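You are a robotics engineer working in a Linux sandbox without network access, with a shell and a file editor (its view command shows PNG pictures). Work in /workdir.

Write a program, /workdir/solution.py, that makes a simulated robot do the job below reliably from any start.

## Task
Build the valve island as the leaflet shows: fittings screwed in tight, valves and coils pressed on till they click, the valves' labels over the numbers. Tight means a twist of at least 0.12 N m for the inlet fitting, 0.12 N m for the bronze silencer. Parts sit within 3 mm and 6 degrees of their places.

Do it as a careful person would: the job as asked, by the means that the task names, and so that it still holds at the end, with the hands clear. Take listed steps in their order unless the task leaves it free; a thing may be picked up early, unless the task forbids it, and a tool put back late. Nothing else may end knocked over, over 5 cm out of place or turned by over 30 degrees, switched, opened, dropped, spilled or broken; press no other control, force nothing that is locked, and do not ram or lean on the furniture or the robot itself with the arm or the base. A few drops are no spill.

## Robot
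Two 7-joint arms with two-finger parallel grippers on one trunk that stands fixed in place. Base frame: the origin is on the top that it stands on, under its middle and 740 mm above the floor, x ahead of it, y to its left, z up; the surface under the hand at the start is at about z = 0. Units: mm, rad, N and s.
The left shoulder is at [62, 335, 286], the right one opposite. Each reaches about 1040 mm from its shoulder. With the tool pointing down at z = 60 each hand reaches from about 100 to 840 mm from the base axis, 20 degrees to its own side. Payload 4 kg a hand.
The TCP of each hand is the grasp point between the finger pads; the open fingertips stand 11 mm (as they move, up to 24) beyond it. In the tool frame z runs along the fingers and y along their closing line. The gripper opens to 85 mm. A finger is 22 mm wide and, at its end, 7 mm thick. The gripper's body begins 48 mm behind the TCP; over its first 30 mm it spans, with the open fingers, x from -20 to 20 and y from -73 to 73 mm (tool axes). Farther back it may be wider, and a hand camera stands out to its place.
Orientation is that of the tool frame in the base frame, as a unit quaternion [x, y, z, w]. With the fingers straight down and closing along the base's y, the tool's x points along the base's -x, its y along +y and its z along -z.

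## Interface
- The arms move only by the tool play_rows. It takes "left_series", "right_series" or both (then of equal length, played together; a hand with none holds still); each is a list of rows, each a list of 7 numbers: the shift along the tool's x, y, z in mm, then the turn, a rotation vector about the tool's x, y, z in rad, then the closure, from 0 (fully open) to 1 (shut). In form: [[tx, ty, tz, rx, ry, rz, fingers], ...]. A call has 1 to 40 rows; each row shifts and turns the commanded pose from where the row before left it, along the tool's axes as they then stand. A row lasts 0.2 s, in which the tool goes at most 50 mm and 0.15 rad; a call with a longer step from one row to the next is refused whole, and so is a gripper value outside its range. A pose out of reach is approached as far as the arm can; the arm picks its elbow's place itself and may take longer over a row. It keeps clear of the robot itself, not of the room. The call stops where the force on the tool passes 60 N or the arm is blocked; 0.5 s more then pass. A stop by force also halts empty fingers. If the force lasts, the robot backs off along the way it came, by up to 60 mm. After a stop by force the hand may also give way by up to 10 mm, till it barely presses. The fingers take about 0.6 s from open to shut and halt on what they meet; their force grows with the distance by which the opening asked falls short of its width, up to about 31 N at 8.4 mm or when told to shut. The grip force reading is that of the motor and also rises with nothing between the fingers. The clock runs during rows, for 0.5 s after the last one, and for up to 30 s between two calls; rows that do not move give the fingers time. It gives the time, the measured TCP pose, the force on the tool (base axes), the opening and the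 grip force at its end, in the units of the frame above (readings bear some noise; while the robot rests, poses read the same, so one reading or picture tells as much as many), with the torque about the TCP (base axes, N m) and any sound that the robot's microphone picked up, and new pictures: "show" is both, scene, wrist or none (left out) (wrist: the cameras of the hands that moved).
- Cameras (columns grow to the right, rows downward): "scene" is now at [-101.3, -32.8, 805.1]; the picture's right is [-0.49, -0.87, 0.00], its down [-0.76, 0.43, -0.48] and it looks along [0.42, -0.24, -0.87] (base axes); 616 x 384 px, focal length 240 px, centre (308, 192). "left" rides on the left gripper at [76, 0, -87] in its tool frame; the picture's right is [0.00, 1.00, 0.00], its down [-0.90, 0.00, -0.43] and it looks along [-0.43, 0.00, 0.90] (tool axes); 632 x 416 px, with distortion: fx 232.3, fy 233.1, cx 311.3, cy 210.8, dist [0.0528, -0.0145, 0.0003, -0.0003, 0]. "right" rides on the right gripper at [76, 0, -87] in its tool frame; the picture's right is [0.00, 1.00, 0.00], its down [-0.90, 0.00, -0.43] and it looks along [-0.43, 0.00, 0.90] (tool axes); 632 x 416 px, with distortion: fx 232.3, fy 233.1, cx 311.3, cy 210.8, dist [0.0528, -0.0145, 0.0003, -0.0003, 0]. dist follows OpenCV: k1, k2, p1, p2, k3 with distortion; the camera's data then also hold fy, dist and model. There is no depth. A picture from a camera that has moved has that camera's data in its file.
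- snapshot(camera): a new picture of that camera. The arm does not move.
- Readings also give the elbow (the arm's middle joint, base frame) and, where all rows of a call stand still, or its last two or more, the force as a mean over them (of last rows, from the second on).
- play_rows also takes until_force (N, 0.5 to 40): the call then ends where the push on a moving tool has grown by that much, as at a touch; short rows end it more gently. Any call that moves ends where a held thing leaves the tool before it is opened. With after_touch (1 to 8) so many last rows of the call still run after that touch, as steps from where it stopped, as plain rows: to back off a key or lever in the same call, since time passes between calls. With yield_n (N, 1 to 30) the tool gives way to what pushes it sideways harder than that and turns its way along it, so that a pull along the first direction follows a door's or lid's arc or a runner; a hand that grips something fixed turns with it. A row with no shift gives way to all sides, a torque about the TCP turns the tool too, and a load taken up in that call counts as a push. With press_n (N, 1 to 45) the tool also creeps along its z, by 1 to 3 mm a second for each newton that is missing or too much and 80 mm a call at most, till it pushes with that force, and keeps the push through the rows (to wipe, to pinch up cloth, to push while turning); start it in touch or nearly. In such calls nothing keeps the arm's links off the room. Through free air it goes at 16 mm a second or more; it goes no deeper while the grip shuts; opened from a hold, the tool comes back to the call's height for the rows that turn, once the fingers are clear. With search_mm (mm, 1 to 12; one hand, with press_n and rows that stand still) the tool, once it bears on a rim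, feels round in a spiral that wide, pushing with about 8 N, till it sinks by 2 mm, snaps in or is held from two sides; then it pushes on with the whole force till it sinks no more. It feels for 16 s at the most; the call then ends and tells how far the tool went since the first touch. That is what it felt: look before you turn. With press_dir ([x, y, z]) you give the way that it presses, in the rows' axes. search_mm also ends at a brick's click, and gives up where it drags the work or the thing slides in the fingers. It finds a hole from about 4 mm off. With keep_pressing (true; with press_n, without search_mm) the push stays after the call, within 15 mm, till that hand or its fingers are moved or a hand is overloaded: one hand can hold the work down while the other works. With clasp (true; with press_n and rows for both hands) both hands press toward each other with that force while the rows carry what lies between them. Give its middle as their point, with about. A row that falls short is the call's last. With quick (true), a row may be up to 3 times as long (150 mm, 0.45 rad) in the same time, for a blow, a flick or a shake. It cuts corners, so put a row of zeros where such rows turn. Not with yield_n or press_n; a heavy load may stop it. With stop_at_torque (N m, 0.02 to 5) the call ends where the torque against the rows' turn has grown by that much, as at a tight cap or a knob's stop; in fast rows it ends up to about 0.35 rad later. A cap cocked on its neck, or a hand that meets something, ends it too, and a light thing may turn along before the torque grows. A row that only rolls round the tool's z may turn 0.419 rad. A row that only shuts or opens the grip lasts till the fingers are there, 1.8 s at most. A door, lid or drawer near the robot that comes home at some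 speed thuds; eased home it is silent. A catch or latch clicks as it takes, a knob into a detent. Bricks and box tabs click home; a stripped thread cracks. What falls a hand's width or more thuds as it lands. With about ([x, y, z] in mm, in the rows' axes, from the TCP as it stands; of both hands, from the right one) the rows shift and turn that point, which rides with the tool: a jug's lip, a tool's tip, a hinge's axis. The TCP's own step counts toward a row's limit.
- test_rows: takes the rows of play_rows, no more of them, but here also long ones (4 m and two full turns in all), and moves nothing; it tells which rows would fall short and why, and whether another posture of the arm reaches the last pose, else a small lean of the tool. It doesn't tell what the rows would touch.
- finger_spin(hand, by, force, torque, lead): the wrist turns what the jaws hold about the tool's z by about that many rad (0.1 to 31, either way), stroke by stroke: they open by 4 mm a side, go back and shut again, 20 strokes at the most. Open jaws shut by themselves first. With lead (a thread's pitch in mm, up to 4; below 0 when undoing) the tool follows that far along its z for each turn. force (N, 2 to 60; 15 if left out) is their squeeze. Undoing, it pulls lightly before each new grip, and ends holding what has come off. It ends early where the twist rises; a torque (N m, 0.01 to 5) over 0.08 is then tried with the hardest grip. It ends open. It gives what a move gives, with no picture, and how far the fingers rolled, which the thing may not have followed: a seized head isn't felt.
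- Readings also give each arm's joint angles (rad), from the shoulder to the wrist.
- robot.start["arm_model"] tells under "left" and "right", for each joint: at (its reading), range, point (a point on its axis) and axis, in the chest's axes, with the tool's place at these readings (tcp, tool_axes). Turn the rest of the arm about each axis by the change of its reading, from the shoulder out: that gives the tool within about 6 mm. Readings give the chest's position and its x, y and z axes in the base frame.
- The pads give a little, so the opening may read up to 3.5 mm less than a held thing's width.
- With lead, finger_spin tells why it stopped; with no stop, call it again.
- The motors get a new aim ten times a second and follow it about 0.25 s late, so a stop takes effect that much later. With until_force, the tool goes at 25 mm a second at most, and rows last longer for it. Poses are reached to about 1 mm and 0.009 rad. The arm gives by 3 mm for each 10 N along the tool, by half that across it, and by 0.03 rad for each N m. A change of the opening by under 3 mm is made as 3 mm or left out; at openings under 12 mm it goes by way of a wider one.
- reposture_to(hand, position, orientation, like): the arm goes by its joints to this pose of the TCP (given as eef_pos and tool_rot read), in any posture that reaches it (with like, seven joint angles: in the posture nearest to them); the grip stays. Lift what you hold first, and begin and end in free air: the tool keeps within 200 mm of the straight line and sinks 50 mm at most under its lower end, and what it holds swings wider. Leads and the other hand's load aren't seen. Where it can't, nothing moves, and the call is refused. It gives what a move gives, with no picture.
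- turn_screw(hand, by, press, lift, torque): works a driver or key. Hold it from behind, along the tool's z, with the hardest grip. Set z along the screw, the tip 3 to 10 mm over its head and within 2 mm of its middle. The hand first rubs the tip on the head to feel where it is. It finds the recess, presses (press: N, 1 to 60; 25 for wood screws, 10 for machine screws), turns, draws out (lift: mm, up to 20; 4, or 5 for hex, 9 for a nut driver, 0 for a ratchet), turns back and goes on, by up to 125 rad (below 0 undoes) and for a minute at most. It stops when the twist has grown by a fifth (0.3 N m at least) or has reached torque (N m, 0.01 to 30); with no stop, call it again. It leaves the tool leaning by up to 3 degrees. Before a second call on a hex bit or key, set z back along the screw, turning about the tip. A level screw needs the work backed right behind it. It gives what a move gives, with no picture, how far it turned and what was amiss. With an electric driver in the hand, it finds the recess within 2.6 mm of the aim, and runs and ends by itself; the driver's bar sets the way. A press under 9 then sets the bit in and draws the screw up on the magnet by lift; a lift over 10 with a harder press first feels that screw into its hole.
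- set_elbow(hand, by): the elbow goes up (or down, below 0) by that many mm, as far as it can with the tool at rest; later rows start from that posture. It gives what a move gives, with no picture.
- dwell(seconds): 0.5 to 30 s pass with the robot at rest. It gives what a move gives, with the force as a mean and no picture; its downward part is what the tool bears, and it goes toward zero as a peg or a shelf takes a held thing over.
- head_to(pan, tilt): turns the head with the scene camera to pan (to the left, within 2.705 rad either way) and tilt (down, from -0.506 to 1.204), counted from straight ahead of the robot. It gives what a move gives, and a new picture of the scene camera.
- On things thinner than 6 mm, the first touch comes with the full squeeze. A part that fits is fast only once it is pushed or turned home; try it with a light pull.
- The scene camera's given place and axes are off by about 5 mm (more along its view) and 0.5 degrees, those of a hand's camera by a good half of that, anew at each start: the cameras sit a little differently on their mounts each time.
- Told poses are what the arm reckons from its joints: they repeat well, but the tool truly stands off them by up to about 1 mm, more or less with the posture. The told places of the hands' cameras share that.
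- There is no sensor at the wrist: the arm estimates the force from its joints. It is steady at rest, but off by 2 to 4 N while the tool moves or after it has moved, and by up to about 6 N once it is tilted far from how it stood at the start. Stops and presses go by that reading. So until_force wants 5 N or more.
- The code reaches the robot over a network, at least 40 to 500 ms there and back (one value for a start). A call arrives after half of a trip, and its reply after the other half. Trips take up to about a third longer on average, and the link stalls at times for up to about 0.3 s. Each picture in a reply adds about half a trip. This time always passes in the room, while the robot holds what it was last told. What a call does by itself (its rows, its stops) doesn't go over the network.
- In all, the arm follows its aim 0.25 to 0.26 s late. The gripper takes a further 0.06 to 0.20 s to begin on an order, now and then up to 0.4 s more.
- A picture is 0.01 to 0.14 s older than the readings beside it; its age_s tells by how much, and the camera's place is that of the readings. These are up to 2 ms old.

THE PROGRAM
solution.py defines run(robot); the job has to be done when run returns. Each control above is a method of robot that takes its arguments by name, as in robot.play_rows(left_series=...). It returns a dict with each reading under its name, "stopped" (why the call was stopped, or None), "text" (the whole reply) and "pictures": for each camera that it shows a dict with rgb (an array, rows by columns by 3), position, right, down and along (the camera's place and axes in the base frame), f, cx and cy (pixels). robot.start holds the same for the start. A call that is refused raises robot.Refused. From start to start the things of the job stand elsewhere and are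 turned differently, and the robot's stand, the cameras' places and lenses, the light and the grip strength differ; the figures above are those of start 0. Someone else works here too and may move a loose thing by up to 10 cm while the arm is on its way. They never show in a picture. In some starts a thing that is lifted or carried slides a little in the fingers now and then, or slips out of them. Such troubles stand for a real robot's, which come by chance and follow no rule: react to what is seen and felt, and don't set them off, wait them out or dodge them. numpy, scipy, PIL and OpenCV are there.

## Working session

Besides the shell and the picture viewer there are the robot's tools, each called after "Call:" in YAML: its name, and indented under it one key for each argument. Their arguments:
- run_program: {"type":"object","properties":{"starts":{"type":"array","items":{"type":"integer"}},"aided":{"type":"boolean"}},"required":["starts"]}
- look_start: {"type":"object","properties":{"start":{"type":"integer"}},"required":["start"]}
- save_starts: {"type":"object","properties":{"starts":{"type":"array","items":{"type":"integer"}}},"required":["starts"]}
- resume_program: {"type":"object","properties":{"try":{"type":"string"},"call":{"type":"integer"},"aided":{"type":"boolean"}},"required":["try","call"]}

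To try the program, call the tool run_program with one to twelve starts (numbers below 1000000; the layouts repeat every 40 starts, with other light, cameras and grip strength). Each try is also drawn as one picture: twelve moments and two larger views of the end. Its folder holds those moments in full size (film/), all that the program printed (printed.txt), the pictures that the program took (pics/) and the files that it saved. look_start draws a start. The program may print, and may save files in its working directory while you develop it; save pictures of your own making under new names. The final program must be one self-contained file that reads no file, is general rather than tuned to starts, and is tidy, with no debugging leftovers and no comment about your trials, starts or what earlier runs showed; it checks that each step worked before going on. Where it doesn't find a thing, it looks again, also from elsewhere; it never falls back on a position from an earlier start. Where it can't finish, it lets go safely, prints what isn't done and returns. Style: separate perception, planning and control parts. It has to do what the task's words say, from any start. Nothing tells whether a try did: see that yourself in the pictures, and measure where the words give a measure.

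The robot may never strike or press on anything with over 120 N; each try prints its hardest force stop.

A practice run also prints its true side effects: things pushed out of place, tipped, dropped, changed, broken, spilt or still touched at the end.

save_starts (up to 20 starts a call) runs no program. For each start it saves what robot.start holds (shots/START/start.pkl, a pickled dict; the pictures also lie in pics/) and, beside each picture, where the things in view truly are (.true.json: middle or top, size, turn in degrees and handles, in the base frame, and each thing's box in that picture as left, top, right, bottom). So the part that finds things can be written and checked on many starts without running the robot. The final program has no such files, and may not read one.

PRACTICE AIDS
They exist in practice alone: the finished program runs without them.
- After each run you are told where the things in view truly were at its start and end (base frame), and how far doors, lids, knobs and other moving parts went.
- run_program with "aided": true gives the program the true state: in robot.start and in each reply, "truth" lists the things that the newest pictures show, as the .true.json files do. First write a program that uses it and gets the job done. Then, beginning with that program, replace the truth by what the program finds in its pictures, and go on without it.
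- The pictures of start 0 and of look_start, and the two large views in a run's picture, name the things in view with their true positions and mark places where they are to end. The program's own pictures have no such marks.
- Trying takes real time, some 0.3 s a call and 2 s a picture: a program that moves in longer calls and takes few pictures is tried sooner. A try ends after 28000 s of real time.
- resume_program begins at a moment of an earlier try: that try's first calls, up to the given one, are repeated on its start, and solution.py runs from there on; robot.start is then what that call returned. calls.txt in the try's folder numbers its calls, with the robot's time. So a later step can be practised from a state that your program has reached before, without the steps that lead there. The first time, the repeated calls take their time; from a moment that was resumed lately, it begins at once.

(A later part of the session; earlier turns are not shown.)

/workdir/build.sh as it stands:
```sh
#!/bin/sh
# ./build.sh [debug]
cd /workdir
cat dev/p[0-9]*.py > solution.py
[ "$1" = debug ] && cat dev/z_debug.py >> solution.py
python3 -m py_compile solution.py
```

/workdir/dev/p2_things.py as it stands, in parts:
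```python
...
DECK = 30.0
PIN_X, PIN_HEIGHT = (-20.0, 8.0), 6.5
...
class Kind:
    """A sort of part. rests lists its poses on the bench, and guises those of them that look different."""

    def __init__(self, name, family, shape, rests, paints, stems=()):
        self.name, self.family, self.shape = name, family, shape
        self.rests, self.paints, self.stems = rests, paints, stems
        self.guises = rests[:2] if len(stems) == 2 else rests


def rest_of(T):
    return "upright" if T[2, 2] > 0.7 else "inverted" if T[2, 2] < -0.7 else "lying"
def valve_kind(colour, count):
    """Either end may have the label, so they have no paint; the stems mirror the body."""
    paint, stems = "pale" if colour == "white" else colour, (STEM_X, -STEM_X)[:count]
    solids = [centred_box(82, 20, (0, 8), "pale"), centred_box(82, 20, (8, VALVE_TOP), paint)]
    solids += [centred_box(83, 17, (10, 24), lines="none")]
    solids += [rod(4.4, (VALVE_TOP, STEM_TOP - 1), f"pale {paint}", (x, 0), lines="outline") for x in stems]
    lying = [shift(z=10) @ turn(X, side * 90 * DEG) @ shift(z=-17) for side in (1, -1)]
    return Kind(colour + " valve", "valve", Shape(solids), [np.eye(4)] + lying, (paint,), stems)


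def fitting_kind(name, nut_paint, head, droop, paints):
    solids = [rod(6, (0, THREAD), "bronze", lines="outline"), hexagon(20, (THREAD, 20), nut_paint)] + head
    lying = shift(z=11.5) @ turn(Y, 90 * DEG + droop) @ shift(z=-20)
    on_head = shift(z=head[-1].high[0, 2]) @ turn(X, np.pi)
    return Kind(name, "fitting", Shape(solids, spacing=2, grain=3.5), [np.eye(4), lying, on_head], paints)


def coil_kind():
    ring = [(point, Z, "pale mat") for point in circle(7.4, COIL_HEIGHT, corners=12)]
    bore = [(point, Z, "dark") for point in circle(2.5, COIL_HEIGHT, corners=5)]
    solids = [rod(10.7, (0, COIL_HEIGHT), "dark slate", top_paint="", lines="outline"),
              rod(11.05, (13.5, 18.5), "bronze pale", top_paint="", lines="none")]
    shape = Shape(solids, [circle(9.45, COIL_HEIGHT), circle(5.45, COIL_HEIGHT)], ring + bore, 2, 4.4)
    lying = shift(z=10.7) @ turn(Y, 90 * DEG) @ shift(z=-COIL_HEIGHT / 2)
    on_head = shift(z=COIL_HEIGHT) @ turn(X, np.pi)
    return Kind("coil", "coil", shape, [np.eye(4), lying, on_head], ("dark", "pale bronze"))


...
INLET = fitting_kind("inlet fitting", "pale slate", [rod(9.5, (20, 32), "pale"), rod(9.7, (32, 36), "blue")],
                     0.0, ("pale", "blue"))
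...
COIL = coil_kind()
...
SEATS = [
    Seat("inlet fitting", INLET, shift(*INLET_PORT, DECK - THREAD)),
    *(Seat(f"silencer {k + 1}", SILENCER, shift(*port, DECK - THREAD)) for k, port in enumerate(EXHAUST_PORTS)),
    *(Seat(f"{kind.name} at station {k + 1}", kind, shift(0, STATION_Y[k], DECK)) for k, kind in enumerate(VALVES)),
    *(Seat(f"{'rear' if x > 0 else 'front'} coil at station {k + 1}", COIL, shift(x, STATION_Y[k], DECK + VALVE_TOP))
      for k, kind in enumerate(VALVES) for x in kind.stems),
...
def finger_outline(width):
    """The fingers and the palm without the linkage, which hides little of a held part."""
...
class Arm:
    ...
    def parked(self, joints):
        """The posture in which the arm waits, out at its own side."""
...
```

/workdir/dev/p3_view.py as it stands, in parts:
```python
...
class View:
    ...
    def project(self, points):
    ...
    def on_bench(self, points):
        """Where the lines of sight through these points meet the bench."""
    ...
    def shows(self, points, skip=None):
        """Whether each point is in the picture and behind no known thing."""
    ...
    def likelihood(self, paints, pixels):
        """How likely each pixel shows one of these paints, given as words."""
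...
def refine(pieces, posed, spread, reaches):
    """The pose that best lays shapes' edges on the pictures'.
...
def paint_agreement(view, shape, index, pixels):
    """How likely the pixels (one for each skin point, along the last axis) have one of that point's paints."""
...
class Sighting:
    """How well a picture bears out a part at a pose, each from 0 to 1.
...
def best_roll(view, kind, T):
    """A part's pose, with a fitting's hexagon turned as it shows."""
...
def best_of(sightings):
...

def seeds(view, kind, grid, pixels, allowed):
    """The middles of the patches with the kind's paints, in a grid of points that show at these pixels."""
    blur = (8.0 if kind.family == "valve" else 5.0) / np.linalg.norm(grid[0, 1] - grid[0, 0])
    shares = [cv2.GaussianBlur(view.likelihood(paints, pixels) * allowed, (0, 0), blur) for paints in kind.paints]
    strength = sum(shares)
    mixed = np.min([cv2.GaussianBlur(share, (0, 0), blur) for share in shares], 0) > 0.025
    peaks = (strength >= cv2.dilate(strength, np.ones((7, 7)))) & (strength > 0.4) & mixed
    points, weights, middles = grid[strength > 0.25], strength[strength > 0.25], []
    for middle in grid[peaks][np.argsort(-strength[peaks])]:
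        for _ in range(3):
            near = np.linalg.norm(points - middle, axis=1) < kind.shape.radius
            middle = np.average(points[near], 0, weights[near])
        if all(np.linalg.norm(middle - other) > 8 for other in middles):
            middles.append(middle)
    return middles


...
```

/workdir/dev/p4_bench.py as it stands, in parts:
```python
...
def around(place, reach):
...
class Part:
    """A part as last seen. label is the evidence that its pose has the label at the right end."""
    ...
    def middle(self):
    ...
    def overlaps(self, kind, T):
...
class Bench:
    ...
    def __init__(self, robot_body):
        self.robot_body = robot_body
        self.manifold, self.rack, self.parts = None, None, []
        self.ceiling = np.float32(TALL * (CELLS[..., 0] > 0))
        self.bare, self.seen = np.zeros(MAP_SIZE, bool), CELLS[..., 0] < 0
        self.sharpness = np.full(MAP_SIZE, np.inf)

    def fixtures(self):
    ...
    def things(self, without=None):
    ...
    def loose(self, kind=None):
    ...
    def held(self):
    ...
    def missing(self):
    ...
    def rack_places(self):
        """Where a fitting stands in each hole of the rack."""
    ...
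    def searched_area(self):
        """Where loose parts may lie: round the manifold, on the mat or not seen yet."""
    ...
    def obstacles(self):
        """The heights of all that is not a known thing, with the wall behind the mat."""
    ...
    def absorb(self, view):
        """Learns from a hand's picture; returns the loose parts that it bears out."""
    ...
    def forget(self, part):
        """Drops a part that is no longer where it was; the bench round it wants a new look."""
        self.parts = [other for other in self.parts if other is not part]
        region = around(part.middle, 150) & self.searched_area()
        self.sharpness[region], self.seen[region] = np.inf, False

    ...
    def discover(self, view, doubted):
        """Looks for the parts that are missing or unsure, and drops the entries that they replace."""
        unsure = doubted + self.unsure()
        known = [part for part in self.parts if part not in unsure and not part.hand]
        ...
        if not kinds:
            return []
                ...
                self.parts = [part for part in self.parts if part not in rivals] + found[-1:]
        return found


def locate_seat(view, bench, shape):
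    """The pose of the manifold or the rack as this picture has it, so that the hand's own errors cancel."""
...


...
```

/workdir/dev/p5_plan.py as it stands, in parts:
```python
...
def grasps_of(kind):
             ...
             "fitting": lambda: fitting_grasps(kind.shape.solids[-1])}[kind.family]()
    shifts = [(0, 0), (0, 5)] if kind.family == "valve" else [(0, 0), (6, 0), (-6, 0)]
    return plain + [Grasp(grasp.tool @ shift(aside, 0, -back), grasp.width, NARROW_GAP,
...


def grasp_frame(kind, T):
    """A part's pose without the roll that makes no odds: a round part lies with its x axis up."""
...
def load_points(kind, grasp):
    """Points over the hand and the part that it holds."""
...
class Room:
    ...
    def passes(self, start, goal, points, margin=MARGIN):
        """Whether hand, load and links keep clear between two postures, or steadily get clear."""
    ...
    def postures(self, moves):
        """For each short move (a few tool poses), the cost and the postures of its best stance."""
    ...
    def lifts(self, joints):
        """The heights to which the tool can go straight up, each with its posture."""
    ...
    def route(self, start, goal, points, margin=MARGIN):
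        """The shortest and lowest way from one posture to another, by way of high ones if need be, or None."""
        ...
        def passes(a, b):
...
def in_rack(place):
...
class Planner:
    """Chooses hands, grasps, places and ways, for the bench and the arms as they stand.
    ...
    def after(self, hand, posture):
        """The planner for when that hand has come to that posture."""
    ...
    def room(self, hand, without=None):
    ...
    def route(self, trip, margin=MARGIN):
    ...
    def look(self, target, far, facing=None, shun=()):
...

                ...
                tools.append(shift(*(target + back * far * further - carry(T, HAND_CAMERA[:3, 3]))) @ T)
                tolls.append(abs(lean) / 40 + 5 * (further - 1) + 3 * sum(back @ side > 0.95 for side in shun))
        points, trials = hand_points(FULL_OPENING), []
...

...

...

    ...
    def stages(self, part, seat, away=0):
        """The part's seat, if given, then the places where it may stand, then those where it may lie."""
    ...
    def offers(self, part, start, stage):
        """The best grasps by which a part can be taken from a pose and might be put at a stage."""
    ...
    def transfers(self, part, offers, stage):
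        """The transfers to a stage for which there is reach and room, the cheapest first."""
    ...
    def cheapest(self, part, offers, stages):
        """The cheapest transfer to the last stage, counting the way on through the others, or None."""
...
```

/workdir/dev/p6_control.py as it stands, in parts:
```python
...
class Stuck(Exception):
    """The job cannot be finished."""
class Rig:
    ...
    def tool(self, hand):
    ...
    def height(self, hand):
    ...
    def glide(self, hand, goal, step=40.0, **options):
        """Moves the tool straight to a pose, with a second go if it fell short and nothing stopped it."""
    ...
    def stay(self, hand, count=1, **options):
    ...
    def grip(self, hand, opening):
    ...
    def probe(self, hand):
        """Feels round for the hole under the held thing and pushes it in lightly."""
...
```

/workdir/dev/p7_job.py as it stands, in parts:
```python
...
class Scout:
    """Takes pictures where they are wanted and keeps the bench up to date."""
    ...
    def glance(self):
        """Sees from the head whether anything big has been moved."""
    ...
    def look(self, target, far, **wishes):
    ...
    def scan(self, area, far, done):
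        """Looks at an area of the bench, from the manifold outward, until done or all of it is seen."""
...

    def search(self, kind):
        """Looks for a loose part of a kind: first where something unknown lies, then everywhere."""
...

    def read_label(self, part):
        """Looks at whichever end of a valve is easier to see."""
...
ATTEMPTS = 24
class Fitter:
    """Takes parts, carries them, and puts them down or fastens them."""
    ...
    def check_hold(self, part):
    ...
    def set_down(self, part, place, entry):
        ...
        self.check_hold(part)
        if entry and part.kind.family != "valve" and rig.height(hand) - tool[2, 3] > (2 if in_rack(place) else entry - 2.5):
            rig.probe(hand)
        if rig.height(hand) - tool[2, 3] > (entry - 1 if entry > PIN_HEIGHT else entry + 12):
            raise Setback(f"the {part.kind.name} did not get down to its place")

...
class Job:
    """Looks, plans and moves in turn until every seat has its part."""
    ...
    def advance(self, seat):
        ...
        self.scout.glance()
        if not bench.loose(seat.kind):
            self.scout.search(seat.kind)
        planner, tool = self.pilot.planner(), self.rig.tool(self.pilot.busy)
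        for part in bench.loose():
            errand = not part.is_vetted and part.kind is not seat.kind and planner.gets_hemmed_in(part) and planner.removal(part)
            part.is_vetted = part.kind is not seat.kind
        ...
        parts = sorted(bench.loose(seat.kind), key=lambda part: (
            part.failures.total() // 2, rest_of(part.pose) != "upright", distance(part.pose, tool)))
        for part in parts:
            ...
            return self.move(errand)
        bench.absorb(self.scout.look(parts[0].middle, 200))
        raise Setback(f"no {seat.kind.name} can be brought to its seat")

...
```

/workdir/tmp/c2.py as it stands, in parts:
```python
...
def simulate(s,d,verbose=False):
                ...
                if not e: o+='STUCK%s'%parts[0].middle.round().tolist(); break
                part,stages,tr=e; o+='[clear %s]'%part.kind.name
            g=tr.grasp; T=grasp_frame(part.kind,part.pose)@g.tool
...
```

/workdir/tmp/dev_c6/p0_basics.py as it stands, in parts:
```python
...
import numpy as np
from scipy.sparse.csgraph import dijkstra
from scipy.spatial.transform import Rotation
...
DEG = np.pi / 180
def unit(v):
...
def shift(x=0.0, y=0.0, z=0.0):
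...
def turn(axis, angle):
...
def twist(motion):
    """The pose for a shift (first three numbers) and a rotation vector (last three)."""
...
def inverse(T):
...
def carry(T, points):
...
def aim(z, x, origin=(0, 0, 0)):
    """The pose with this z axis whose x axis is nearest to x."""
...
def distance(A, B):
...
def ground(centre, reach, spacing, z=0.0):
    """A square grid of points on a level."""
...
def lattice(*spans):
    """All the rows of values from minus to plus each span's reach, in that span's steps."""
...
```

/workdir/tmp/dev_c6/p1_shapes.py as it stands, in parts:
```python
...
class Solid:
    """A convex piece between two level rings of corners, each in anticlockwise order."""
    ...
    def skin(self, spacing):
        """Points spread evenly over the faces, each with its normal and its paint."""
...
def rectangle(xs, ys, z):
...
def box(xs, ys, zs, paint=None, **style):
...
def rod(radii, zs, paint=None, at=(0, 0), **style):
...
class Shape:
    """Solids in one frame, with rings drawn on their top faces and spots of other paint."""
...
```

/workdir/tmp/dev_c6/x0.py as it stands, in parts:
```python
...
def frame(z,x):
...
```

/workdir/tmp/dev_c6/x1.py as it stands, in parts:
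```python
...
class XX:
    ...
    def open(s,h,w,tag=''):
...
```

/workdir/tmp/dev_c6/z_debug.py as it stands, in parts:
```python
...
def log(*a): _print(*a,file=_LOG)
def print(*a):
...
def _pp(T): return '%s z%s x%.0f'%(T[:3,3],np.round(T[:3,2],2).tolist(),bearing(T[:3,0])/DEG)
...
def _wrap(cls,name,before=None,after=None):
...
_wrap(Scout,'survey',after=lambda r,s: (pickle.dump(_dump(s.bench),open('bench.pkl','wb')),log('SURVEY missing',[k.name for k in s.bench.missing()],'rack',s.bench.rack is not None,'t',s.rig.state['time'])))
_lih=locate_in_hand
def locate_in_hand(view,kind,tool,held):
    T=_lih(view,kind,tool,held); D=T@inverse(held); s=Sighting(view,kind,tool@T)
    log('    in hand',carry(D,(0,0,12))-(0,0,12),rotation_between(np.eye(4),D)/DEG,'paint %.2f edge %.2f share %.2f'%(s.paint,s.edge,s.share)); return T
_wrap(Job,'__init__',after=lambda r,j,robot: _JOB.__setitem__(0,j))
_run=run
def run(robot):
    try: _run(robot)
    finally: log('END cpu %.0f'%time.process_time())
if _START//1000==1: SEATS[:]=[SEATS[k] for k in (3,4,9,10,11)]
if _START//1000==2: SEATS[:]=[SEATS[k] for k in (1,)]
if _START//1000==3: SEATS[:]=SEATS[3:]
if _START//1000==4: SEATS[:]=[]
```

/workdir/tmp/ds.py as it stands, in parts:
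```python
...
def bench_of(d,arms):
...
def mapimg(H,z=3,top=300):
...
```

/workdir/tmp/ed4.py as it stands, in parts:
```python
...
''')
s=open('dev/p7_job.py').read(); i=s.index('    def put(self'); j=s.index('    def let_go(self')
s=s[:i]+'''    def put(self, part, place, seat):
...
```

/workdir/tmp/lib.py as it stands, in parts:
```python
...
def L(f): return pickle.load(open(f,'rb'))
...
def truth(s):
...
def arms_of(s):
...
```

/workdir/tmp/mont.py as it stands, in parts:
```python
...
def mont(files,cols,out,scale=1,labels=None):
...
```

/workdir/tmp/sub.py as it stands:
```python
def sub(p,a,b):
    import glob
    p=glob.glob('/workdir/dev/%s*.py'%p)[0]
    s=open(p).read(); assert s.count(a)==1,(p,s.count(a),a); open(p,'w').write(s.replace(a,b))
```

```bash
cd /workdir; cat > tmp/ed5.py <<'EOF'
import sys,glob; sys.path.insert(0,'tmp')
from sub import sub
sub('p7','''        if entry and part.kind.family != "valve" and rig.height(hand) - tool[2, 3] > (2 if in_rack(place) else entry - 2.5):
            rig.probe(hand)
        if rig.height(hand) - tool[2, 3] > (entry - 1 if entry > PIN_HEIGHT else entry + 12):
''','''        slips_in = entry and part.kind.family != "valve"
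        if slips_in and rig.height(hand) - tool[2, 3] > (2 if in_rack(place) else entry - 2.5):
            rig.probe(hand)
        if rig.height(hand) - tool[2, 3] > entry + (-1.5 if slips_in else 9):
''')
sub('p2','''    """A sort of part. rests lists its poses on the bench, and guises those of them that look different."""

    def __init__(self, name, family, shape, rests, paints, stems=()):
        self.name, self.family, self.shape = name, family, shape
''','''    """A sort of part.

    rests lists its poses on the bench, and guises those of them that look different;
    mark is the solid whose paint tells it best.
    """

    def __init__(self, name, family, shape, mark, rests, paints, stems=()):
        self.name, self.family, self.shape, self.mark = name, family, shape, mark
''')
sub('p2','''"valve", Shape(solids), [np.eye(4)] + lying''','''"valve", Shape(solids), solids[1], [np.eye(4)] + lying''')
sub('p2','''    return Kind(name, "fitting", Shape(solids, spacing=2, grain=3.5), [np.eye(4), lying, on_head], paints)''','''    return Kind(name, "fitting", Shape(solids, spacing=2, grain=3.5), head[-1], [np.eye(4), lying, on_head], paints)''')
sub('p2','''"coil", shape, [np.eye(4)''','''"coil", shape, solids[0], [np.eye(4)''')
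sub('p3','''def seeds(view, kind''','''def sight_anyhow(views, kind, place):
    """The best way to see in several pictures a part that is turned anyhow and has its mark about this place."""
    shape, mark = kind.shape, (kind.mark.low.mean(0) + kind.mark.high.mean(0)) / 2
    index = np.arange(0, len(shape.skin), 1 + len(shape.skin) // 120)
    axes = unit([point for point in lattice((1, 0.4), (1, 0.4), (1, 0.4)) if np.abs(point).max() > 0.9])
    rolls = range(0, 360, 20) if kind.family == "valve" else [0]
    poses = np.array([aim(axis, Z, place) @ turn(Z, roll * DEG) @ shift(*-mark) for axis, roll in product(axes, rolls)])
    points = shape.skin[index] @ poses[:, :3, :3].swapaxes(1, 2) + poses[:, None, :3, 3]
    normals, slides = shape.facing[index] @ poses[:, :3, :3].swapaxes(1, 2), lattice((4, 4), (4, 4), (4, 4))
    scores = np.zeros((len(slides), len(poses)))
    for view in views:
        weight = np.maximum(normals @ unit(view.eye - place), 0) / np.sqrt(np.bincount(shape.piece)[shape.piece[index]])
        for row, slide in zip(scores, slides):
            row += (paint_agreement(view, shape, index, view.project(points + slide)) * weight).sum(1) / weight.sum(1)
    best, fits = scores.max(0), []
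    for _ in range(10):
        k = best.argmax()
        best[np.einsum("nij,ij->n", poses[:, :3, :3], poses[k, :3, :3]) > 1 + 2 * np.cos(35 * DEG)] = -1
        T = shift(*slides[scores[:, k].argmax()]) @ poses[k]
        for reaches in ((5, 4, 3), (3, 2, 1.5)):
            pivot = best_roll(views[0], kind, T) @ shift(*shape.middle)
            T = refine([(view, shape, np.eye(4)) for view in views], lambda values: pivot @ twist(values) @ shift(*-shape.middle),
                       (4, 4, 4, 0.15, 0.15, 0.15), reaches)
        fits.append(min((Sighting(view, kind, T) for view in views), key=lambda seen: seen.merit))
    return best_of(fits)


def seeds(view, kind''')
sub('p4','''def locate_seat(view''','''    def discover_fallen(self, views, kind, centre):
        """Looks in pictures from different sides for a part that has fallen on to the things about a place."""
        cells = np.stack([ground(centre, 120, 4, z) for z in range(10, 100, 4)])
        alike = [(part.kind.shape, part.pose) for part in self.parts if part.kind.mark.paint == kind.mark.paint]
        hull = np.ones(cells.shape[:-1])
        for view in views:
            view.things = alike + [thing for thing in self.fixtures() if thing[0].solids[0].paint == kind.mark.paint]
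            hull *= view.likelihood(kind.mark.paint, view.project(cells)) * view.shows(view.on_bench(cells))
            view.things = self.things()
        hull, sightings = gaussian_filter(hull, 1.2), []
        while hull.max() > 0.12 and len(sightings) < 5:
            place = cells.reshape(-1, 3)[hull.argmax()]
            for _ in range(3):
                near = np.linalg.norm(cells - place, axis=-1) < kind.shape.radius
                place = np.average(cells[near], 0, hull[near] ** 2)
            hull[near] = 0
            sightings.append(sight_anyhow(views, kind, place))
        best = best_of(seen for seen in sightings if seen.credible and seen.merit > 0.2
                       and not any(part.overlaps(kind, seen.pose) for part in self.parts))
        if best:
            self.parts.append(Part(best))
            for view in views:
                self.parts[-1].read_label(view)


def locate_seat(view''')
sub('p4','''        return found


    def discover_fallen''','''        return found

    def discover_fallen''')
sub('p0','''from scipy.sparse''','''from scipy.ndimage import gaussian_filter
from scipy.sparse''')
sub('p4','''        self.manifold, self.rack, self.parts = None, None, []
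''','''        self.manifold, self.rack, self.parts, self.lost = None, None, [], set()
''')
sub('p4','''        region = around(part.middle, 150) & self.searched_area()
''','''        self.lost.add(part.kind)
        region = around(part.middle, 150) & self.searched_area()
''')
s=open('dev/p7_job.py').read(); i=s.index('    def search(self'); j=s.index('    def read_label(self')
s=s[:i]+'''    def search_near(self, kind):
        """Looks for a missing part where something unknown lies, then on the island and the rack."""
        bench, count = self.bench, self.bench.missing().count

        def found(missing=count(kind)):
            return bench.missing().count(kind) < max(missing, 1)

        for area in (bench.sighted_strays, bench.unexplained):
            self.scan(area, 300, found)
        places = [carry(bench.manifold, (0, y, DECK + 15)) for y in (-85, 85)] + [T[:3, 3] for T in bench.rack_places()[1:2]]
        for place in places:
            with suppress(Setback):
                views = []
                while len(views) < 2 and not found():
                    views.append(self.look(place, 220, shun=[unit(view.eye - place) for view in views]))
                    bench.absorb(views[-1])
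                if not found():
                    bench.discover_fallen(views, kind, place)

    def search(self, kind):
        """Looks everywhere, and more than once, until a loose part of a kind is known."""
        bench = self.bench
        for _ in range(2):
            self.search_near(kind)
            for area, far in ((bench.strays, 200), (bench.searched_area, 300), (bench.searched_area, 200)):
                self.scan(area, far, lambda: bench.loose(kind))
            if bench.loose(kind):
                return
            bench.sharpness[:] = np.inf
            self.glance()
        raise Stuck(f"no {kind.name} was found")

'''+s[j:]
open('dev/p7_job.py','w').write(s)
sub('p7','''        bench, count = self.bench, self.bench.missing().count

        def found(missing=count(kind)):
            return bench.missing().count(kind) < max(missing, 1)
''','''        bench, missing = self.bench, self.bench.missing().count(kind)

        def found():
            return bench.missing().count(kind) < max(missing, 1)
''')
sub('p7','''        if not bench.loose(seat.kind):
            self.scout.search(seat.kind)
''','''        if not bench.loose(seat.kind):
            self.scout.search(seat.kind)
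        while bench.lost:
            self.scout.search_near(bench.lost.pop())
''')
sub('p7','''            part.failures.total() // 2, rest_of(part.pose) != "upright", distance(part.pose, tool)))''','''            part.failures.total() // 2, part.middle[2] < DECK, rest_of(part.pose) != "upright", distance(part.pose, tool)))''')
sub('p7','''        bench.absorb(self.scout.look(parts[0].middle, 200))
''','''        for part in parts[:1]:
            bench.absorb(self.scout.look(part.middle, 200))
''')
sub('p5','''back @ side > 0.95 for side''','''back @ side > 0.8 for side''')
sub('p5','''[(0, 0), (6, 0), (-6, 0)]''','''[(0, 0), (6, 0), (-6, 0), (0, 5)]''')
s=open('dev/z_debug.py').read()
i=s.index('_lih=locate_in_hand'); j=s.index("_wrap(Job,'__init__'")
s=s[:i]+'''_lih=locate_in_hand
def locate_in_hand(view,kind,tool,grasp):
    T=_lih(view,kind,tool,grasp); held=inverse(grasp.tool); H=inverse(tool)@T; m=kind.shape.middle; v=copy(view); v.robot,v.things=[(finger_outline(grasp.width),tool)],[]; s=Sighting(v,kind,T)
    log('    in hand',carry(H,m)-carry(held,m),'tip %.0f'%(np.arcsin(np.cross(held[:3,2],H[:3,2])[1])/DEG),'paint %.2f edge %.2f share %.2f'%(s.paint,s.edge,s.share)); return T
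_wrap(Bench,'discover_fallen',after=lambda r,b,v,k,c: log('    FALLEN',k.name,c,[(_pp(p.pose),round(float(p.merit),2)) for p in b.loose(k) if p.middle[2]>16+10*(k.family=='valve')]))
_wrap(Planner,'gets_hemmed_in',after=lambda r,P,p: r and log('    HEMMED',p.kind.name,p.middle))
_wrap(Scout,'search_near',lambda s,k: log('SEARCH',k.name))
if _START//1000==6:
    _rng=np.random.default_rng(_START); _dropped=set(); _put=Fitter.put
    def put(self,part,place,seat):
        if seat and seat.name not in _dropped and (part.kind is not COIL or _rng.random()<0.7):
            _dropped.add(seat.name); h=part.hand; d=_rng.normal(size=3)*(15,15,0)+(0,0,_rng.uniform(0,30))
            self.rig.glide(h,shift(*d)@self.rig.aims[h]); log('FORCED DROP',seat.name,d); self.rig.grip(h,45); self.rig.stay(h,8); self.rig.grip(h,0); self.check_hold(part)
        return _put(self,part,place,seat)
    Fitter.put=put
'''+s[j:]
s=s.replace("if _START//1000==3:","if _START//1000==3 or _START//500==13:")
open('dev/z_debug.py','w').write(s)
EOF
python3 tmp/ed5.py; ./build.sh debug; export OMP_NUM_THREADS=1; sed -i 's/part,stages,tr=e;/part,stages,tr=e;/' tmp/c2.py; timeout 560 python3 tmp/c2.py 2>&1 | cut -c1-260
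```

```text
40 cpu 40 way 86 i:Rr45R s:Rr32*R s:Rl7Ru32*R r:Ru45R15 w:Ru35R15 b:LlLu35L y:Llw26Lu25L g:Lu25R15 o:Lu35R15 c:R30 c:R15 c:R15 c:R15 c:Ru45R15 c:R15 c:R15 c:R15 c:R15
41 cpu 56 way 85 i:RlLr45R s:Lr32L s:Ll7w44Lr32L r:Lu45R w:Rl25w26Ru35R b:Ru25*R y:Ru35R g:Lu25*L o:Lu25*L c:L15 c:Lu*L15 c:L c:L c:L c:L c:L c:L c:L15
45 cpu 35 way 91 i:Lr25R s:Rr32w17R s:Rl17w44Rr42R r:Rlw26Ru25*R15 w:Ru55R b:Lu35L y:Ll25w26Lu25L15 g:Lu35L15 o:Lu25L15 c:L15 c:L15 c:L c:L c:L15 c:L c:L15 c:R15 c:L15
47 cpu 38 way 100 i:Ru45L s:Rl7Rr32R s:Rr32*w17R r:Rl12Ru25*R15 w:Ru25R15 b:RlRu25R15 y:Rlw26Ru25*R15 g:Rl45w26Ru45R15 o:Rl45w26Lu35R15 c:R15 c:R15 c:R15 c:R15 c:R15 c:R c:R15 c:R c:R15
44 cpu 93 way 94 i:STUCK[-34.0, 88.0, 12.0] s:Lr32L s:Ll17*w44Rr42R r:Ru25R w:Lu35*L15 b:Ru45L15 y:Ll25w26Lu25*R g:Ll25w26Lu25*R o:Ll*w26Lu25*L15 c:L15 c:R c:R15 c:R c:R15 c:L15 c:Lu30*L15 c:L c:L15
53 cpu 32 way 88 i:Rr25R s:Rr62R s:Rl45w44Rr42L r:Lu35L15 w:Lu35L b:Llw26Ru45R y:Rlw26Ru25R15 g:Rlw26Ru35R o:Lu35L15 c:L c:L15 c:L c:L c:L c:L c:L c:L15 c:L15
52 cpu 50 way 87 i:Rr45R s:Rl48Rr32*R s:Rl7Ru32w17L r:Lu35R w:Ru25R b:Ru35R15 y:RlRu25R g:Rlw26Ru35R15 o:Ru25R15 c:R15 c:R15 c:R15 c:L c:L c:L c:L15 c:L30 c:L30
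54 cpu 47 way 96 i:Rl35Rr25R s:Rr32L s:Ll7Lu32*L tight r:Ll25w26Ru25*R w:Rlw26Ru25R b:Ru45R y:Lu35L15 g:Ru25R15 o:Rl25w26Lu25L15 c:Lu*L c:R30 c:R15 c:R30 c:R15 c:R30 c:R15 c:R
55 cpu 36 way 86 i:Rr25*w19R tight s:Rr62R s:Rl31w44Rr42R r:Ru45R w:Rl25w26Ru35R b:Lu25L15 y:Lu25*L15 g:Llw26Ru45R o:Lu25L15 c:L c:L15 c:L c:L c:L c:L c:L c:L c:L15
66 cpu 25 way 88 i:Rr45R s:Rr42R tight s:Lr52*w17L r:Ll25w26Lu35L15 w:Ll*w26Lu25L15 b:Ru35R15 y:Ru55R15 g:Lu35*L o:Lu45L c:L15 c:R c:R15 c:R15 c:R15 c:R15 c:L c:L15 c:R
```

```bash
cd /workdir; export OMP_NUM_THREADS=1; cat tmp/c3.py | cut -c1-240; python3 - <<'EOF'
import sys; sys.path.insert(0,'/workdir/tmp')
from ds import *
for t in truth(4):
    if 'inlet' in t['name']: print(t)
d=L('tmp/benches.pkl')[44]; b=bench_of(d,arms_of(4)); p=b.loose(INLET)[0]; print(p.pose)
print([(q.kind.name,q.middle.round()) for q in b.parts if np.linalg.norm(q.middle-p.middle)<150], b.manifold)
mont([mapimg(b.obstacles(),4)[200:520,200:650],cv2.imread('shots/4/pics/000_scene.png')],2,'tmp/o.png',1)
EOF
```

```text
import sys; sys.path.insert(0,'/workdir/tmp')
from ds import *
B=L('tmp/benches.pkl')
def diag(s,xy,keep=None):
    arms=arms_of(s); b=bench_of(B[s],arms); J={h:a.parked(np.zeros(7)) for h,a in arms.items()}
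    part=min(b.parts,key=lambda p: np.linalg.norm(p.middle[:2]-xy))
    order=[k for k in NEEDED]; b.parts=[p for p in b.parts if order.index(p.kind)>order.index(part.kind) or p is part]
    P=Planner(arms,b,J,'right'); frame=grasp_frame(part.kind,part.pose)
    gs=[g for g in grasps_of(part.kind) if is_steep(frame@g.tool) and (g.gap>10 or len(sys.argv)>2)]; o=''
    for h in HANDS:
        room=P.room(h,part); tools=frame@np.array([g.tool for g in gs]); c,q=room.postures(near_moves(tools))
        o+=' '+h[0]+':'+''.join('k' if not np.isfinite(c[k]) else 'h' if not room.fits(tools[k],grasping_points(g.width,g.gap),g.gap<10) else 'l' if room.low_links(q[k]).any() else '+' for k,g in enumerate(gs))
    print(s,part.kind.name,part.middle.round(),rest_of(part.pose),'z',part.pose[:3,2],o,'spots',len(P.spots(part,0)))
    H=draw_heights(P.room('right',None).close.astype(np.float32),[]); c=((part.middle[:2]-MAP_CORNER)/2).astype(int)
    im=cv2.applyColorMap(np.uint8(255*np.sqrt(np.clip(H/300,0,1))),cv2.COLORMAP_TURBO); im=cv2.copyMakeBorder(im,100,100,100,100,0); cv2.circle(im,(int(c[1])+100,int(c[0])+100),3,(255,255,255),-1)
    im=im[c[0]:c[0]+200,c[1]:c[1]+200][::-1,::-1].copy(); cv2.putText(im,'%d %s'%(s,part.kind.name),(2,12),0,0.4,(255,255,255)); return im
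if __name__=='__main__':
    cases=eval(sys.argv[1])
    mont([diag(s,(x,y)) for s,x,y in cases],4,'tmp/o.png',1.5)
{'name': 'inlet fitting', 'centre': [-33.0, 89.0, 12.0], 'size': [23.0, 23.0, 36.0], 'yaw': -9.0, 'tilt': 90, 'foot_top_z': [0.0, 23.0]}
[[  0.16   0.01   0.99 -51.94]
 [  0.99   0.03  -0.16  90.57]
 [ -0.04   1.     0.    11.5 ]
 [  0.     0.     0.     1.  ]]
[('inlet fitting', array([-34.,  88.,  12.]))] [[  1.     0.     0.   215.31]
 [ -0.     1.     0.   171.2 ]
 [  0.     0.     1.     0.  ]
 [  0.     0.     0.     1.  ]]
```

View /workdir/tmp/o.png

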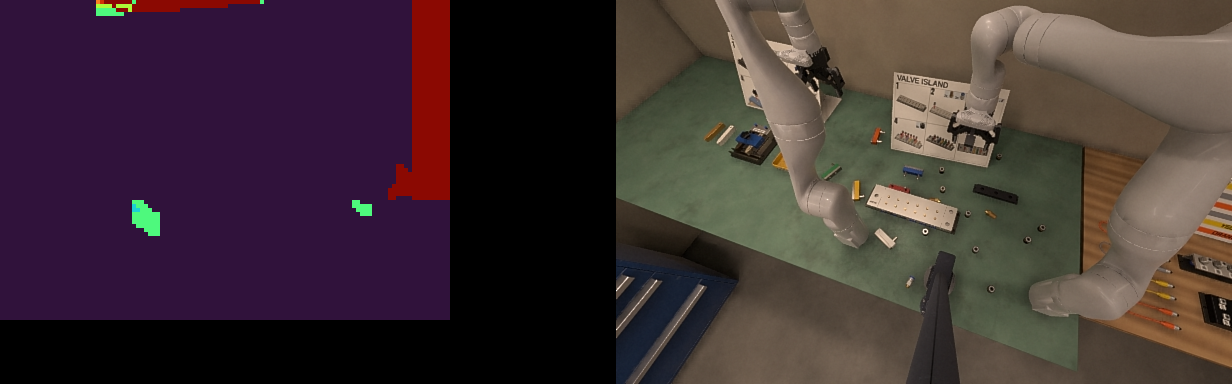

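```bash
cd /workdir; export OMP_NUM_THREADS=1; python3 tmp/c3.py "[(44,-34,88)]" all; cat > tmp/c9.py <<'EOF'
import sys; sys.path.insert(0,'/workdir/tmp')
from ds import *
B=L('tmp/benches.pkl'); arms=arms_of(4); b=bench_of(B[44],arms); J={h:a.parked(np.zeros(7)) for h,a in arms.items()}
part=b.loose(INLET)[0]; P=Planner(arms,b,J,'right'); st=P.stages(part,SEATS[0]); frame=grasp_frame(INLET,part.pose)
for s in st:
    of=P.offers(part,part.pose,s); print([(o.hand,o.grasp.width,o.grasp.gap,(frame@o.grasp.tool)[:3,2].round(2).tolist(),o.postures[1].round(1).tolist()) for o in of][:4],len(list(islice(P.transfers(part,of,s),20))))
EOF
python3 tmp/c9.py
```

```text
44 inlet fitting [-34.  88.  12.] lying z [ 0.99 -0.16  0.  ]  l:hhhhhhhhhhhhhhhhhhh+hhhhhhhhhh++hhhhkkhhkkhhkkhhhhhhhhhhhhhhhhhhhhhhhhhhhhhhhhhhhhhhhhhhhhhhhhhhhhhhhhhhhhhhhh+hh++hh+hhhh++h+hhhhhhhhhhhhhhhhhhhhhhhhhhhhhhhh+++++++++h++++h+hhhhh+hhhhhhhhhhkkkkkkkkhhhhhhhhkkkkkkkkhhhhhhhhkkkkkkkk r:hhhhhhhhhhhhhhhhhhh+hhhhhhhhhhllhhhhhlhhlhkkhhhhhhhhhhhhhhhhhhhhhhhhhhhhhhhhhhhhhhhhhhhhhhhhhhhhhhhhhhhhhhhhhhlhhllhhlhhhh++h+hhhhhhhhhhhhhhhhhhhhhhhhhhhhhhhhlllllllllhllllhlhhhhhlhhhhhhhhhhhhhhllllhhhhhhhhllllhhhhkkkkkkkkhlhhhhhh spots 20
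[] 0
[] 0
[('left', 23, 16, [0.81, -0.13, -0.57], [2.4, 1.0, -0.4, 1.8, -2.4, -1.5, -0.0]), ('left', 23, 7, [0.57, -0.09, -0.82], [2.6, 0.6, 0.0, 2.1, 0.5, 1.0, 0.3]), ('left', 23, 7, [0.57, -0.09, -0.82], [2.6, 0.6, 0.0, 2.1, -2.6, -1.0, 0.3]), ('left', 12, 16, [0.7, -0.12, -0.71], [2.7, 0.8, 0.0, 1.9, 0.5, 1.2, 0.3])] 20
```

```bash
cd /workdir; export OMP_NUM_THREADS=1; cat >> tmp/c9.py <<'EOF'
seen=set()
for o in of:
  for tr in islice(P.transfers(part,[o],s),2):
    cost, hand, grasp, _, place, here, there = tr; later=P.after(hand,there[1]); on=later.cheapest(part,later.offers(part,place,st[-2]),st[:-1]); room=P.room(hand,part); pts=load_points(INLET,grasp)
    print(hand,grasp.width,grasp.gap,'%.1f'%cost,place[:3,3],on and round(on.cost,1),[bool(room.route(here[2],there[2],pts,m)) for m in (15,3)],[(h,room.passes(q,q,pts)) for h,q in room.lifts(here[2])],here[2].round(1))
print([ (t.hand,t.grasp.width,round(t.cost,1)) for t in islice(P.transfers(part,of,s),40)])
EOF
python3 tmp/c9.py
```

```text
[] 0
[] 0
[('left', 23, 16, [0.81, -0.13, -0.57], [2.4, 1.0, -0.4, 1.8, -2.4, -1.5, -0.0]), ('left', 23, 7, [0.57, -0.09, -0.82], [2.6, 0.6, 0.0, 2.1, 0.5, 1.0, 0.3]), ('left', 23, 7, [0.57, -0.09, -0.82], [2.6, 0.6, 0.0, 2.1, -2.6, -1.0, 0.3]), ('left', 12, 16, [0.7, -0.12, -0.71], [2.7, 0.8, 0.0, 1.9, 0.5, 1.2, 0.3])] 20
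left 23 16 5.5 [345.   382.32  11.5 ] 1.1 [False, False] [(0, False), (np.int64(40), True), (np.int64(90), True), (np.int64(160), True), (np.int64(240), True)] [ 2.3  0.9 -0.5  2.  -2.4 -1.4 -0.1]
left 23 16 5.6 [145.  455.   11.5] 6.2 [False, False] [(0, False), (np.int64(40), True), (np.int64(90), True), (np.int64(160), True), (np.int64(240), True)] [ 2.3  0.9 -0.5  2.  -2.4 -1.4 -0.1]
left 23 7 6.0 [352.32 375.    11.5 ] 1.8 [False, False] [(0, True), (np.int64(40), True), (np.int64(90), True), (np.int64(160), True), (np.int64(240), True), (np.int64(330), True)] [ 2.5  0.6 -0.   2.2  0.6  0.9  0.4]
left 23 7 6.0 [345.   382.32  11.5 ] 1.1 [False, False] [(0, True), (np.int64(40), True), (np.int64(90), True), (np.int64(160), True), (np.int64(240), True), (np.int64(330), True)] [ 2.5  0.6 -0.   2.2  0.6  0.9  0.4]
left 23 7 6.9 [345.   382.32  11.5 ] 1.1 [False, False] [(0, True), (np.int64(40), True), (np.int64(90), True), (np.int64(160), True), (np.int64(240), True), (np.int64(330), True)] [ 2.5  0.6 -0.   2.2 -2.6 -0.9  0.4]
left 23 7 6.9 [352.32 375.    11.5 ] 1.8 [False, False] [(0, True), (np.int64(40), True), (np.int64(90), True), (np.int64(160), True), (np.int64(240), True), (np.int64(330), True)] [ 2.5  0.6 -0.   2.2 -2.6 -0.9  0.4]
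left 12 16 6.9 [345.   382.32  11.5 ] 1.1 [False, False] [(0, True), (np.int64(40), True), (np.int64(90), True), (np.int64(160), True), (np.int64(240), True), (np.int64(330), True)] [2.6 0.7 0.  2.  0.5 1.1 0.3]
left 12 16 7.0 [ 57.68 195.    11.5 ] None [True, True] [(0, True), (np.int64(40), True), (np.int64(90), True), (np.int64(160), True), (np.int64(240), True), (np.int64(330), True)] [2.6 0.7 0.  2.  0.5 1.1 0.3]
left 23 7 6.8 [352.32 375.    11.5 ] 1.8 [False, False] [(0, True), (np.int64(40), True), (np.int64(90), True), (np.int64(160), True), (np.int64(240), True), (np.int64(330), True)] [2.5 0.6 0.  2.2 0.5 0.9 0.4]
left 23 7 6.9 [345.   382.32  11.5 ] 1.1 [False, False] [(0, True), (np.int64(40), True), (np.int64(90), True), (np.int64(160), True), (np.int64(240), True), (np.int64(330), True)] [2.5 0.6 0.  2.2 0.5 0.9 0.4]
left 23 7 7.5 [345.   382.32  11.5 ] 1.1 [False, False] [(0, False), (np.int64(40), True), (np.int64(90), True), (np.int64(160), True), (np.int64(240), True)] [ 2.3  0.9 -0.5  2.  -2.4 -1.4 -0.1]
left 23 7 7.6 [145.  455.   11.5] 6.2 [False, False] [(0, False), (np.int64(40), True), (np.int64(90), True), (np.int64(160), True), (np.int64(240), True)] [ 2.3  0.9 -0.5  2.  -2.4 -1.4 -0.1]
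right 23 16 3.5 [345.   437.68  11.5 ] 2.1 [False, False] [(0, False), (np.int64(40), True), (np.int64(90), True), (np.int64(160), True), (np.int64(240), True)] [ 2.4  1.1  0.4  1.3  0.3  1.5 -2.4]
right 23 16 3.8 [405.   507.68  11.5 ] 3.0 [False, False] [(0, False), (np.int64(40), True), (np.int64(90), True), (np.int64(160), True), (np.int64(240), True)] [ 2.4  1.1  0.4  1.3  0.3  1.5 -2.4]
right 23 7 5.5 [345.   437.68  11.5 ] 2.1 [False, False] [(0, False), (np.int64(40), True), (np.int64(90), True), (np.int64(160), True), (np.int64(240), True)] [ 2.4  1.1  0.4  1.3  0.3  1.5 -2.4]
right 23 7 5.8 [405.   507.68  11.5 ] 3.0 [False, False] [(0, False), (np.int64(40), True), (np.int64(90), True), (np.int64(160), True), (np.int64(240), True)] [ 2.4  1.1  0.4  1.3  0.3  1.5 -2.4]
right 23 7 6.3 [345.   437.68  11.5 ] 2.1 [False, False] [(0, False), (np.int64(40), True), (np.int64(90), True), (np.int64(160), True), (np.int64(240), True)] [ 2.4  1.1  0.4  1.3  0.3  1.5 -2.4]
right 23 7 6.7 [405.   507.68  11.5 ] 3.0 [False, False] [(0, False), (np.int64(40), True), (np.int64(90), True), (np.int64(160), True), (np.int64(240), True)] [ 2.4  1.1  0.4  1.3  0.3  1.5 -2.4]
right 23 7 6.4 [325.   347.68  11.5 ] 2.1 [False, False] [(0, False), (np.int64(40), True), (np.int64(90), True), (np.int64(160), True), (np.int64(240), True)] [ 2.4  1.1  0.4  1.3  0.3  1.5 -2.4]
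right 23 7 6.5 [345.   437.68  11.5 ] 2.1 [False, False] [(0, False), (np.int64(40), True), (np.int64(90), True), (np.int64(160), True), (np.int64(240), True)] [ 2.4  1.1  0.4  1.3  0.3  1.5 -2.4]
[('right', 23, np.float64(3.5)), ('right', 23, np.float64(3.8)), ('right', 23, np.float64(3.9)), ('right', 23, np.float64(4.1)), ('right', 23, np.float64(4.1)), ('right', 23, np.float64(4.1)), ('right', 23, np.float64(4.1)), ('right', 23, np.float64(4.1)), ('right', 23, np.float64(4.2)), ('right', 23, np.float64(4.3)), ('right', 23, np.float64(4.5)), ('right', 23, np.float64(4.7)), ('right', 23, np.float64(4.9)), ('right', 23, np.float64(4.9)), ('right', 23, np.float64(4.9)), ('right', 23, np.float64(5.0)), ('right', 23, np.float64(5.1)), ('right', 23, np.float64(5.1)), ('right', 23, np.float64(5.2)), ('right', 23, np.float64(5.2)), ('right', 23, np.float64(5.2)), ('right', 23, np.float64(5.3)), ('right', 23, np.float64(5.4)), ('right', 23, np.float64(5.4)), ('right', 23, np.float64(5.5)), ('left', 23, np.float64(5.5)), ('left', 23, np.float64(5.6)), ('left', 23, np.float64(5.7)), ('left', 23, np.float64(5.7)), ('left', 23, np.float64(5.7)), ('right', 23, np.float64(5.8)), ('right', 23, np.float64(5.9)), ('right', 23, np.float64(5.9)), ('right', 23, np.float64(5.9)), ('left', 23, np.float64(6.0)), ('right', 23, np.float64(6.0)), ('left', 23, np.float64(6.0)), ('left', 23, np.float64(6.0)), ('right', 23, np.float64(6.1)), ('right', 23, np.float64(6.1))]
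```

```bash
cd /workdir; export OMP_NUM_THREADS=1; cat > tmp/c10.py <<'EOF'
import sys; sys.path.insert(0,'/workdir/tmp')
from ds import *
B=L('tmp/benches.pkl'); arms=arms_of(4); b=bench_of(B[44],arms); J={h:a.parked(np.zeros(7)) for h,a in arms.items()}
part=b.loose(INLET)[0]; P=Planner(arms,b,J,'right'); st=P.stages(part,SEATS[0]); frame=grasp_frame(INLET,part.pose)
s=st[-1]; of=P.offers(part,part.pose,s)
for o in (of[1],of[6]):
    cost, hand, grasp, _, place, here, there=next(P.transfers(part,[o],s)); room=P.room(hand,part); pts=load_points(INLET,grasp); arm=arms[hand]
    print(hand,here[2],there[2])
    vias=[np.r_[v[:6],(here[2][6]+there[2][6])/2] for v in arm.vias]
    ok=[k for k,v in enumerate(vias) if room.passes(v,v,pts)]; print('ok',ok)
    for h,q in room.lifts(here[2]): print(' from',h,[k for k in ok if room.passes(q,vias[k],pts)])
    for h,q in room.lifts(there[2]): print(' to',h,[k for k in ok if room.passes(vias[k],q,pts)])
    print({k:[j for j in ok if j!=k and room.passes(vias[k],vias[j],pts)] for k in ok[:6]})
mont([mapimg(P.room('left',part).coarse,3,700),mapimg(P.room('right',part).coarse,3,700)],2,'tmp/o.png',1)
EOF
python3 tmp/c10.py
```

```text
left [ 2.49  0.58 -0.    2.17  0.55  0.92  0.36] [-0.29  0.72  0.    1.81 -0.14  1.22 -0.15]
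ok [0, 1, 2, 3, 4, 8, 9, 10, 11, 12, 13, 14, 15, 16, 17, 19, 20, 21, 22, 23, 24, 25, 27, 28, 29, 30, 31, 32, 33, 34, 35]
 from 0 [0, 2]
 from 40 [0, 2]
 from 90 [0, 2]
 from 160 [0, 1, 2]
 from 240 [0, 1, 2]
 from 330 [0, 1]
 to 0 [16, 20, 21, 22, 23, 24]
 to 40 [16, 20, 21, 22, 23, 24]
 to 90 [16, 17, 20, 21, 22, 23, 24, 28]
 to 160 [12, 16, 17, 20, 21, 22, 23, 24, 25, 28, 32]
 to 240 [8, 9, 11, 12, 13, 16, 17, 20, 21, 22, 23, 24, 25, 28, 29, 32, 33]
{0: [1, 2, 3, 4], 1: [0, 2, 3], 2: [0, 1, 3], 3: [0, 1, 2], 4: [0], 8: [9, 10, 11, 12, 13, 14, 15, 16, 17, 19, 20, 21, 22, 23, 24, 25, 27, 28, 29, 31, 32, 33, 35]}
right [ 2.43  1.09  0.4   1.32  0.33  1.47 -2.43] [ 1.08  1.07 -0.4   1.36  2.2   0.48 -2.09]
ok [0, 1, 2, 3, 4, 5, 7, 8, 9, 11, 12, 13, 15, 16, 17, 18, 19, 20, 21, 22, 23, 24, 25, 26, 27, 28, 32, 33, 34, 35]
 from 0 [35]
 from 40 [35]
 from 90 []
 from 160 []
 from 240 []
 to 0 [26]
 to 40 [24, 26]
 to 90 [24, 25, 26]
 to 160 [24, 25, 26, 27]
 to 240 [4, 8, 12, 16, 20, 24, 25, 26, 27]
 to 330 [4, 8, 9, 12, 13, 16, 17, 19, 20, 21, 22, 23, 24, 25, 26, 27]
{0: [1, 2, 3, 4, 5, 7, 8, 9, 11, 12, 13, 15, 16, 17, 19, 20, 21, 23, 24, 25, 27, 28, 32], 1: [0, 2, 3, 4, 5, 7, 8, 9, 11, 12, 13, 15, 16, 17, 19, 20, 21, 23, 24, 25, 27, 28, 32], 2: [0, 1, 3, 5, 7], 3: [0, 1, 2, 4, 5, 7, 8, 9, 11, 12, 13, 15, 16, 17, 19, 20, 21, 23, 24, 25, 27, 28], 4: [0, 1, 3, 5, 7, 8, 9, 11, 12, 13, 15, 16, 17, 19, 20, 21, 23, 24, 25, 27, 28, 32], 5: [0, 1, 2, 3, 4, 7, 8, 9, 11, 12, 13, 15, 16, 17, 19, 20, 21, 23, 24, 25, 27, 28, 32]}
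```

View /workdir/tmp/o.png

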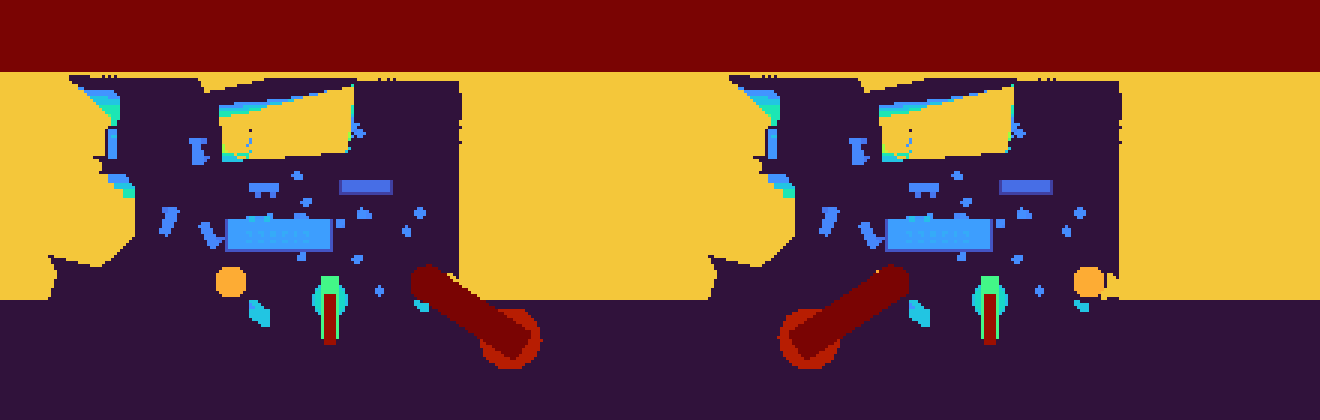

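```bash
cd /workdir; export OMP_NUM_THREADS=1; cat > tmp/ed6.py <<'EOF'
import sys,glob; sys.path.insert(0,'tmp')
from sub import sub
sub('p2','''MAST = Shape([rod(53, (0, 48)), rod(47, (48, 66)), box((-125, 75), (-29, 29), (86, 110)),
              Solid(rectangle((-40, 15), (-17, 17), 110), rectangle((-150, -65), (-17, 17), 650))], spacing=1000)
''','''MAST_RINGS = np.linspace(rectangle((-40, 15), (-17, 17), 110), rectangle((-150, -65), (-17, 17), 650), 5)
MAST = Shape([rod(53, (0, 48)), rod(47, (48, 66)), box((-125, 75), (-29, 29), (86, 110)),
              *map(Solid, MAST_RINGS, MAST_RINGS[1:])], spacing=1000)
''')
sub('p2','''((200, 360), (360, 360), (330, 180), (520, 360))''','''((170, 380), (360, 360), (330, 180), (520, 360))''')
EOF
python3 tmp/ed6.py; python3 tmp/c10.py | head -14; python3 - <<'EOF'
import sys; sys.path.insert(0,'/workdir/tmp')
from c2 import *
B=L('tmp/benches.pkl'); print(simulate(44,B[44]))
EOF
```

```text
left [ 2.49  0.58 -0.    2.17  0.55  0.92  0.36] [-0.29  0.72  0.    1.81 -0.14  1.22 -0.15]
ok [0, 1, 2, 3, 4, 8, 9, 10, 11, 12, 13, 14, 15, 16, 17, 19, 20, 21, 22, 23, 24, 25, 27, 28, 29, 30, 31, 32, 33, 34, 35]
 from 0 [0, 2]
 from 40 [0, 2]
 from 90 [0, 2]
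 from 160 [0, 1, 2]
 from 240 [0, 1, 2, 4]
 from 330 [0, 1, 4]
 to 0 [16, 20, 21, 22, 23, 24]
 to 40 [16, 20, 21, 22, 23, 24]
 to 90 [16, 17, 20, 21, 22, 23, 24, 28]
 to 160 [8, 12, 16, 17, 20, 21, 22, 23, 24, 25, 28, 32]
 to 240 [4, 8, 9, 11, 12, 13, 16, 17, 20, 21, 22, 23, 24, 25, 28, 29, 32, 33]
{0: [1, 2, 3, 4, 8, 12, 16, 20, 24, 25, 28, 29, 32, 33], 1: [0, 2, 3], 2: [0, 1, 3], 3: [0, 1, 2], 4: [0, 8, 12, 13, 14, 16, 17, 19, 20, 21, 22, 23, 24, 25, 27, 28, 29, 31, 32, 33, 35], 8: [0, 4, 9, 10, 11, 12, 13, 14, 15, 16, 17, 19, 20, 21, 22, 23, 24, 25, 27, 28, 29, 31, 32, 33, 34, 35]}
44 cpu 50 way 113 tight i:Rl55Lr25R s:Rl7*w44Rr42R s:Lr32L r:Lu25L15 w:Lu35*L15 b:Ru25R15 y:Ll25w26Lu25*R g:Ll25w26Lu25*R o:Ll*w26Lu25*L15 c:L15 c:R c:R15 c:R c:R15 c:R30 c:Ru45*R c:R30 c:R15
```

```bash
cd /workdir; cat >> dev/z_debug.py <<'EOF'
if _START//500==12: SEATS[:]=SEATS[:7]
if _START//1000==6:
    _fill=Job.fill; ATTEMPTS=9
    def fill(self,seat):
        if seat.kind is COIL and not any(p.seat and p.kind.stems and abs(p.seat.place[1,3]-seat.place[1,3])<1 for p in self.bench.parts): return
        try: _fill(self,seat)
        except Stuck as e: print('Gave up',seat.name,e)
    Job.fill=fill
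    def search(self,kind):
        self.search_near(kind)
        if not self.bench.loose(kind): raise Stuck('not found')
    Scout.search=search
EOF
./build.sh debug
```

```text
(no output)
```

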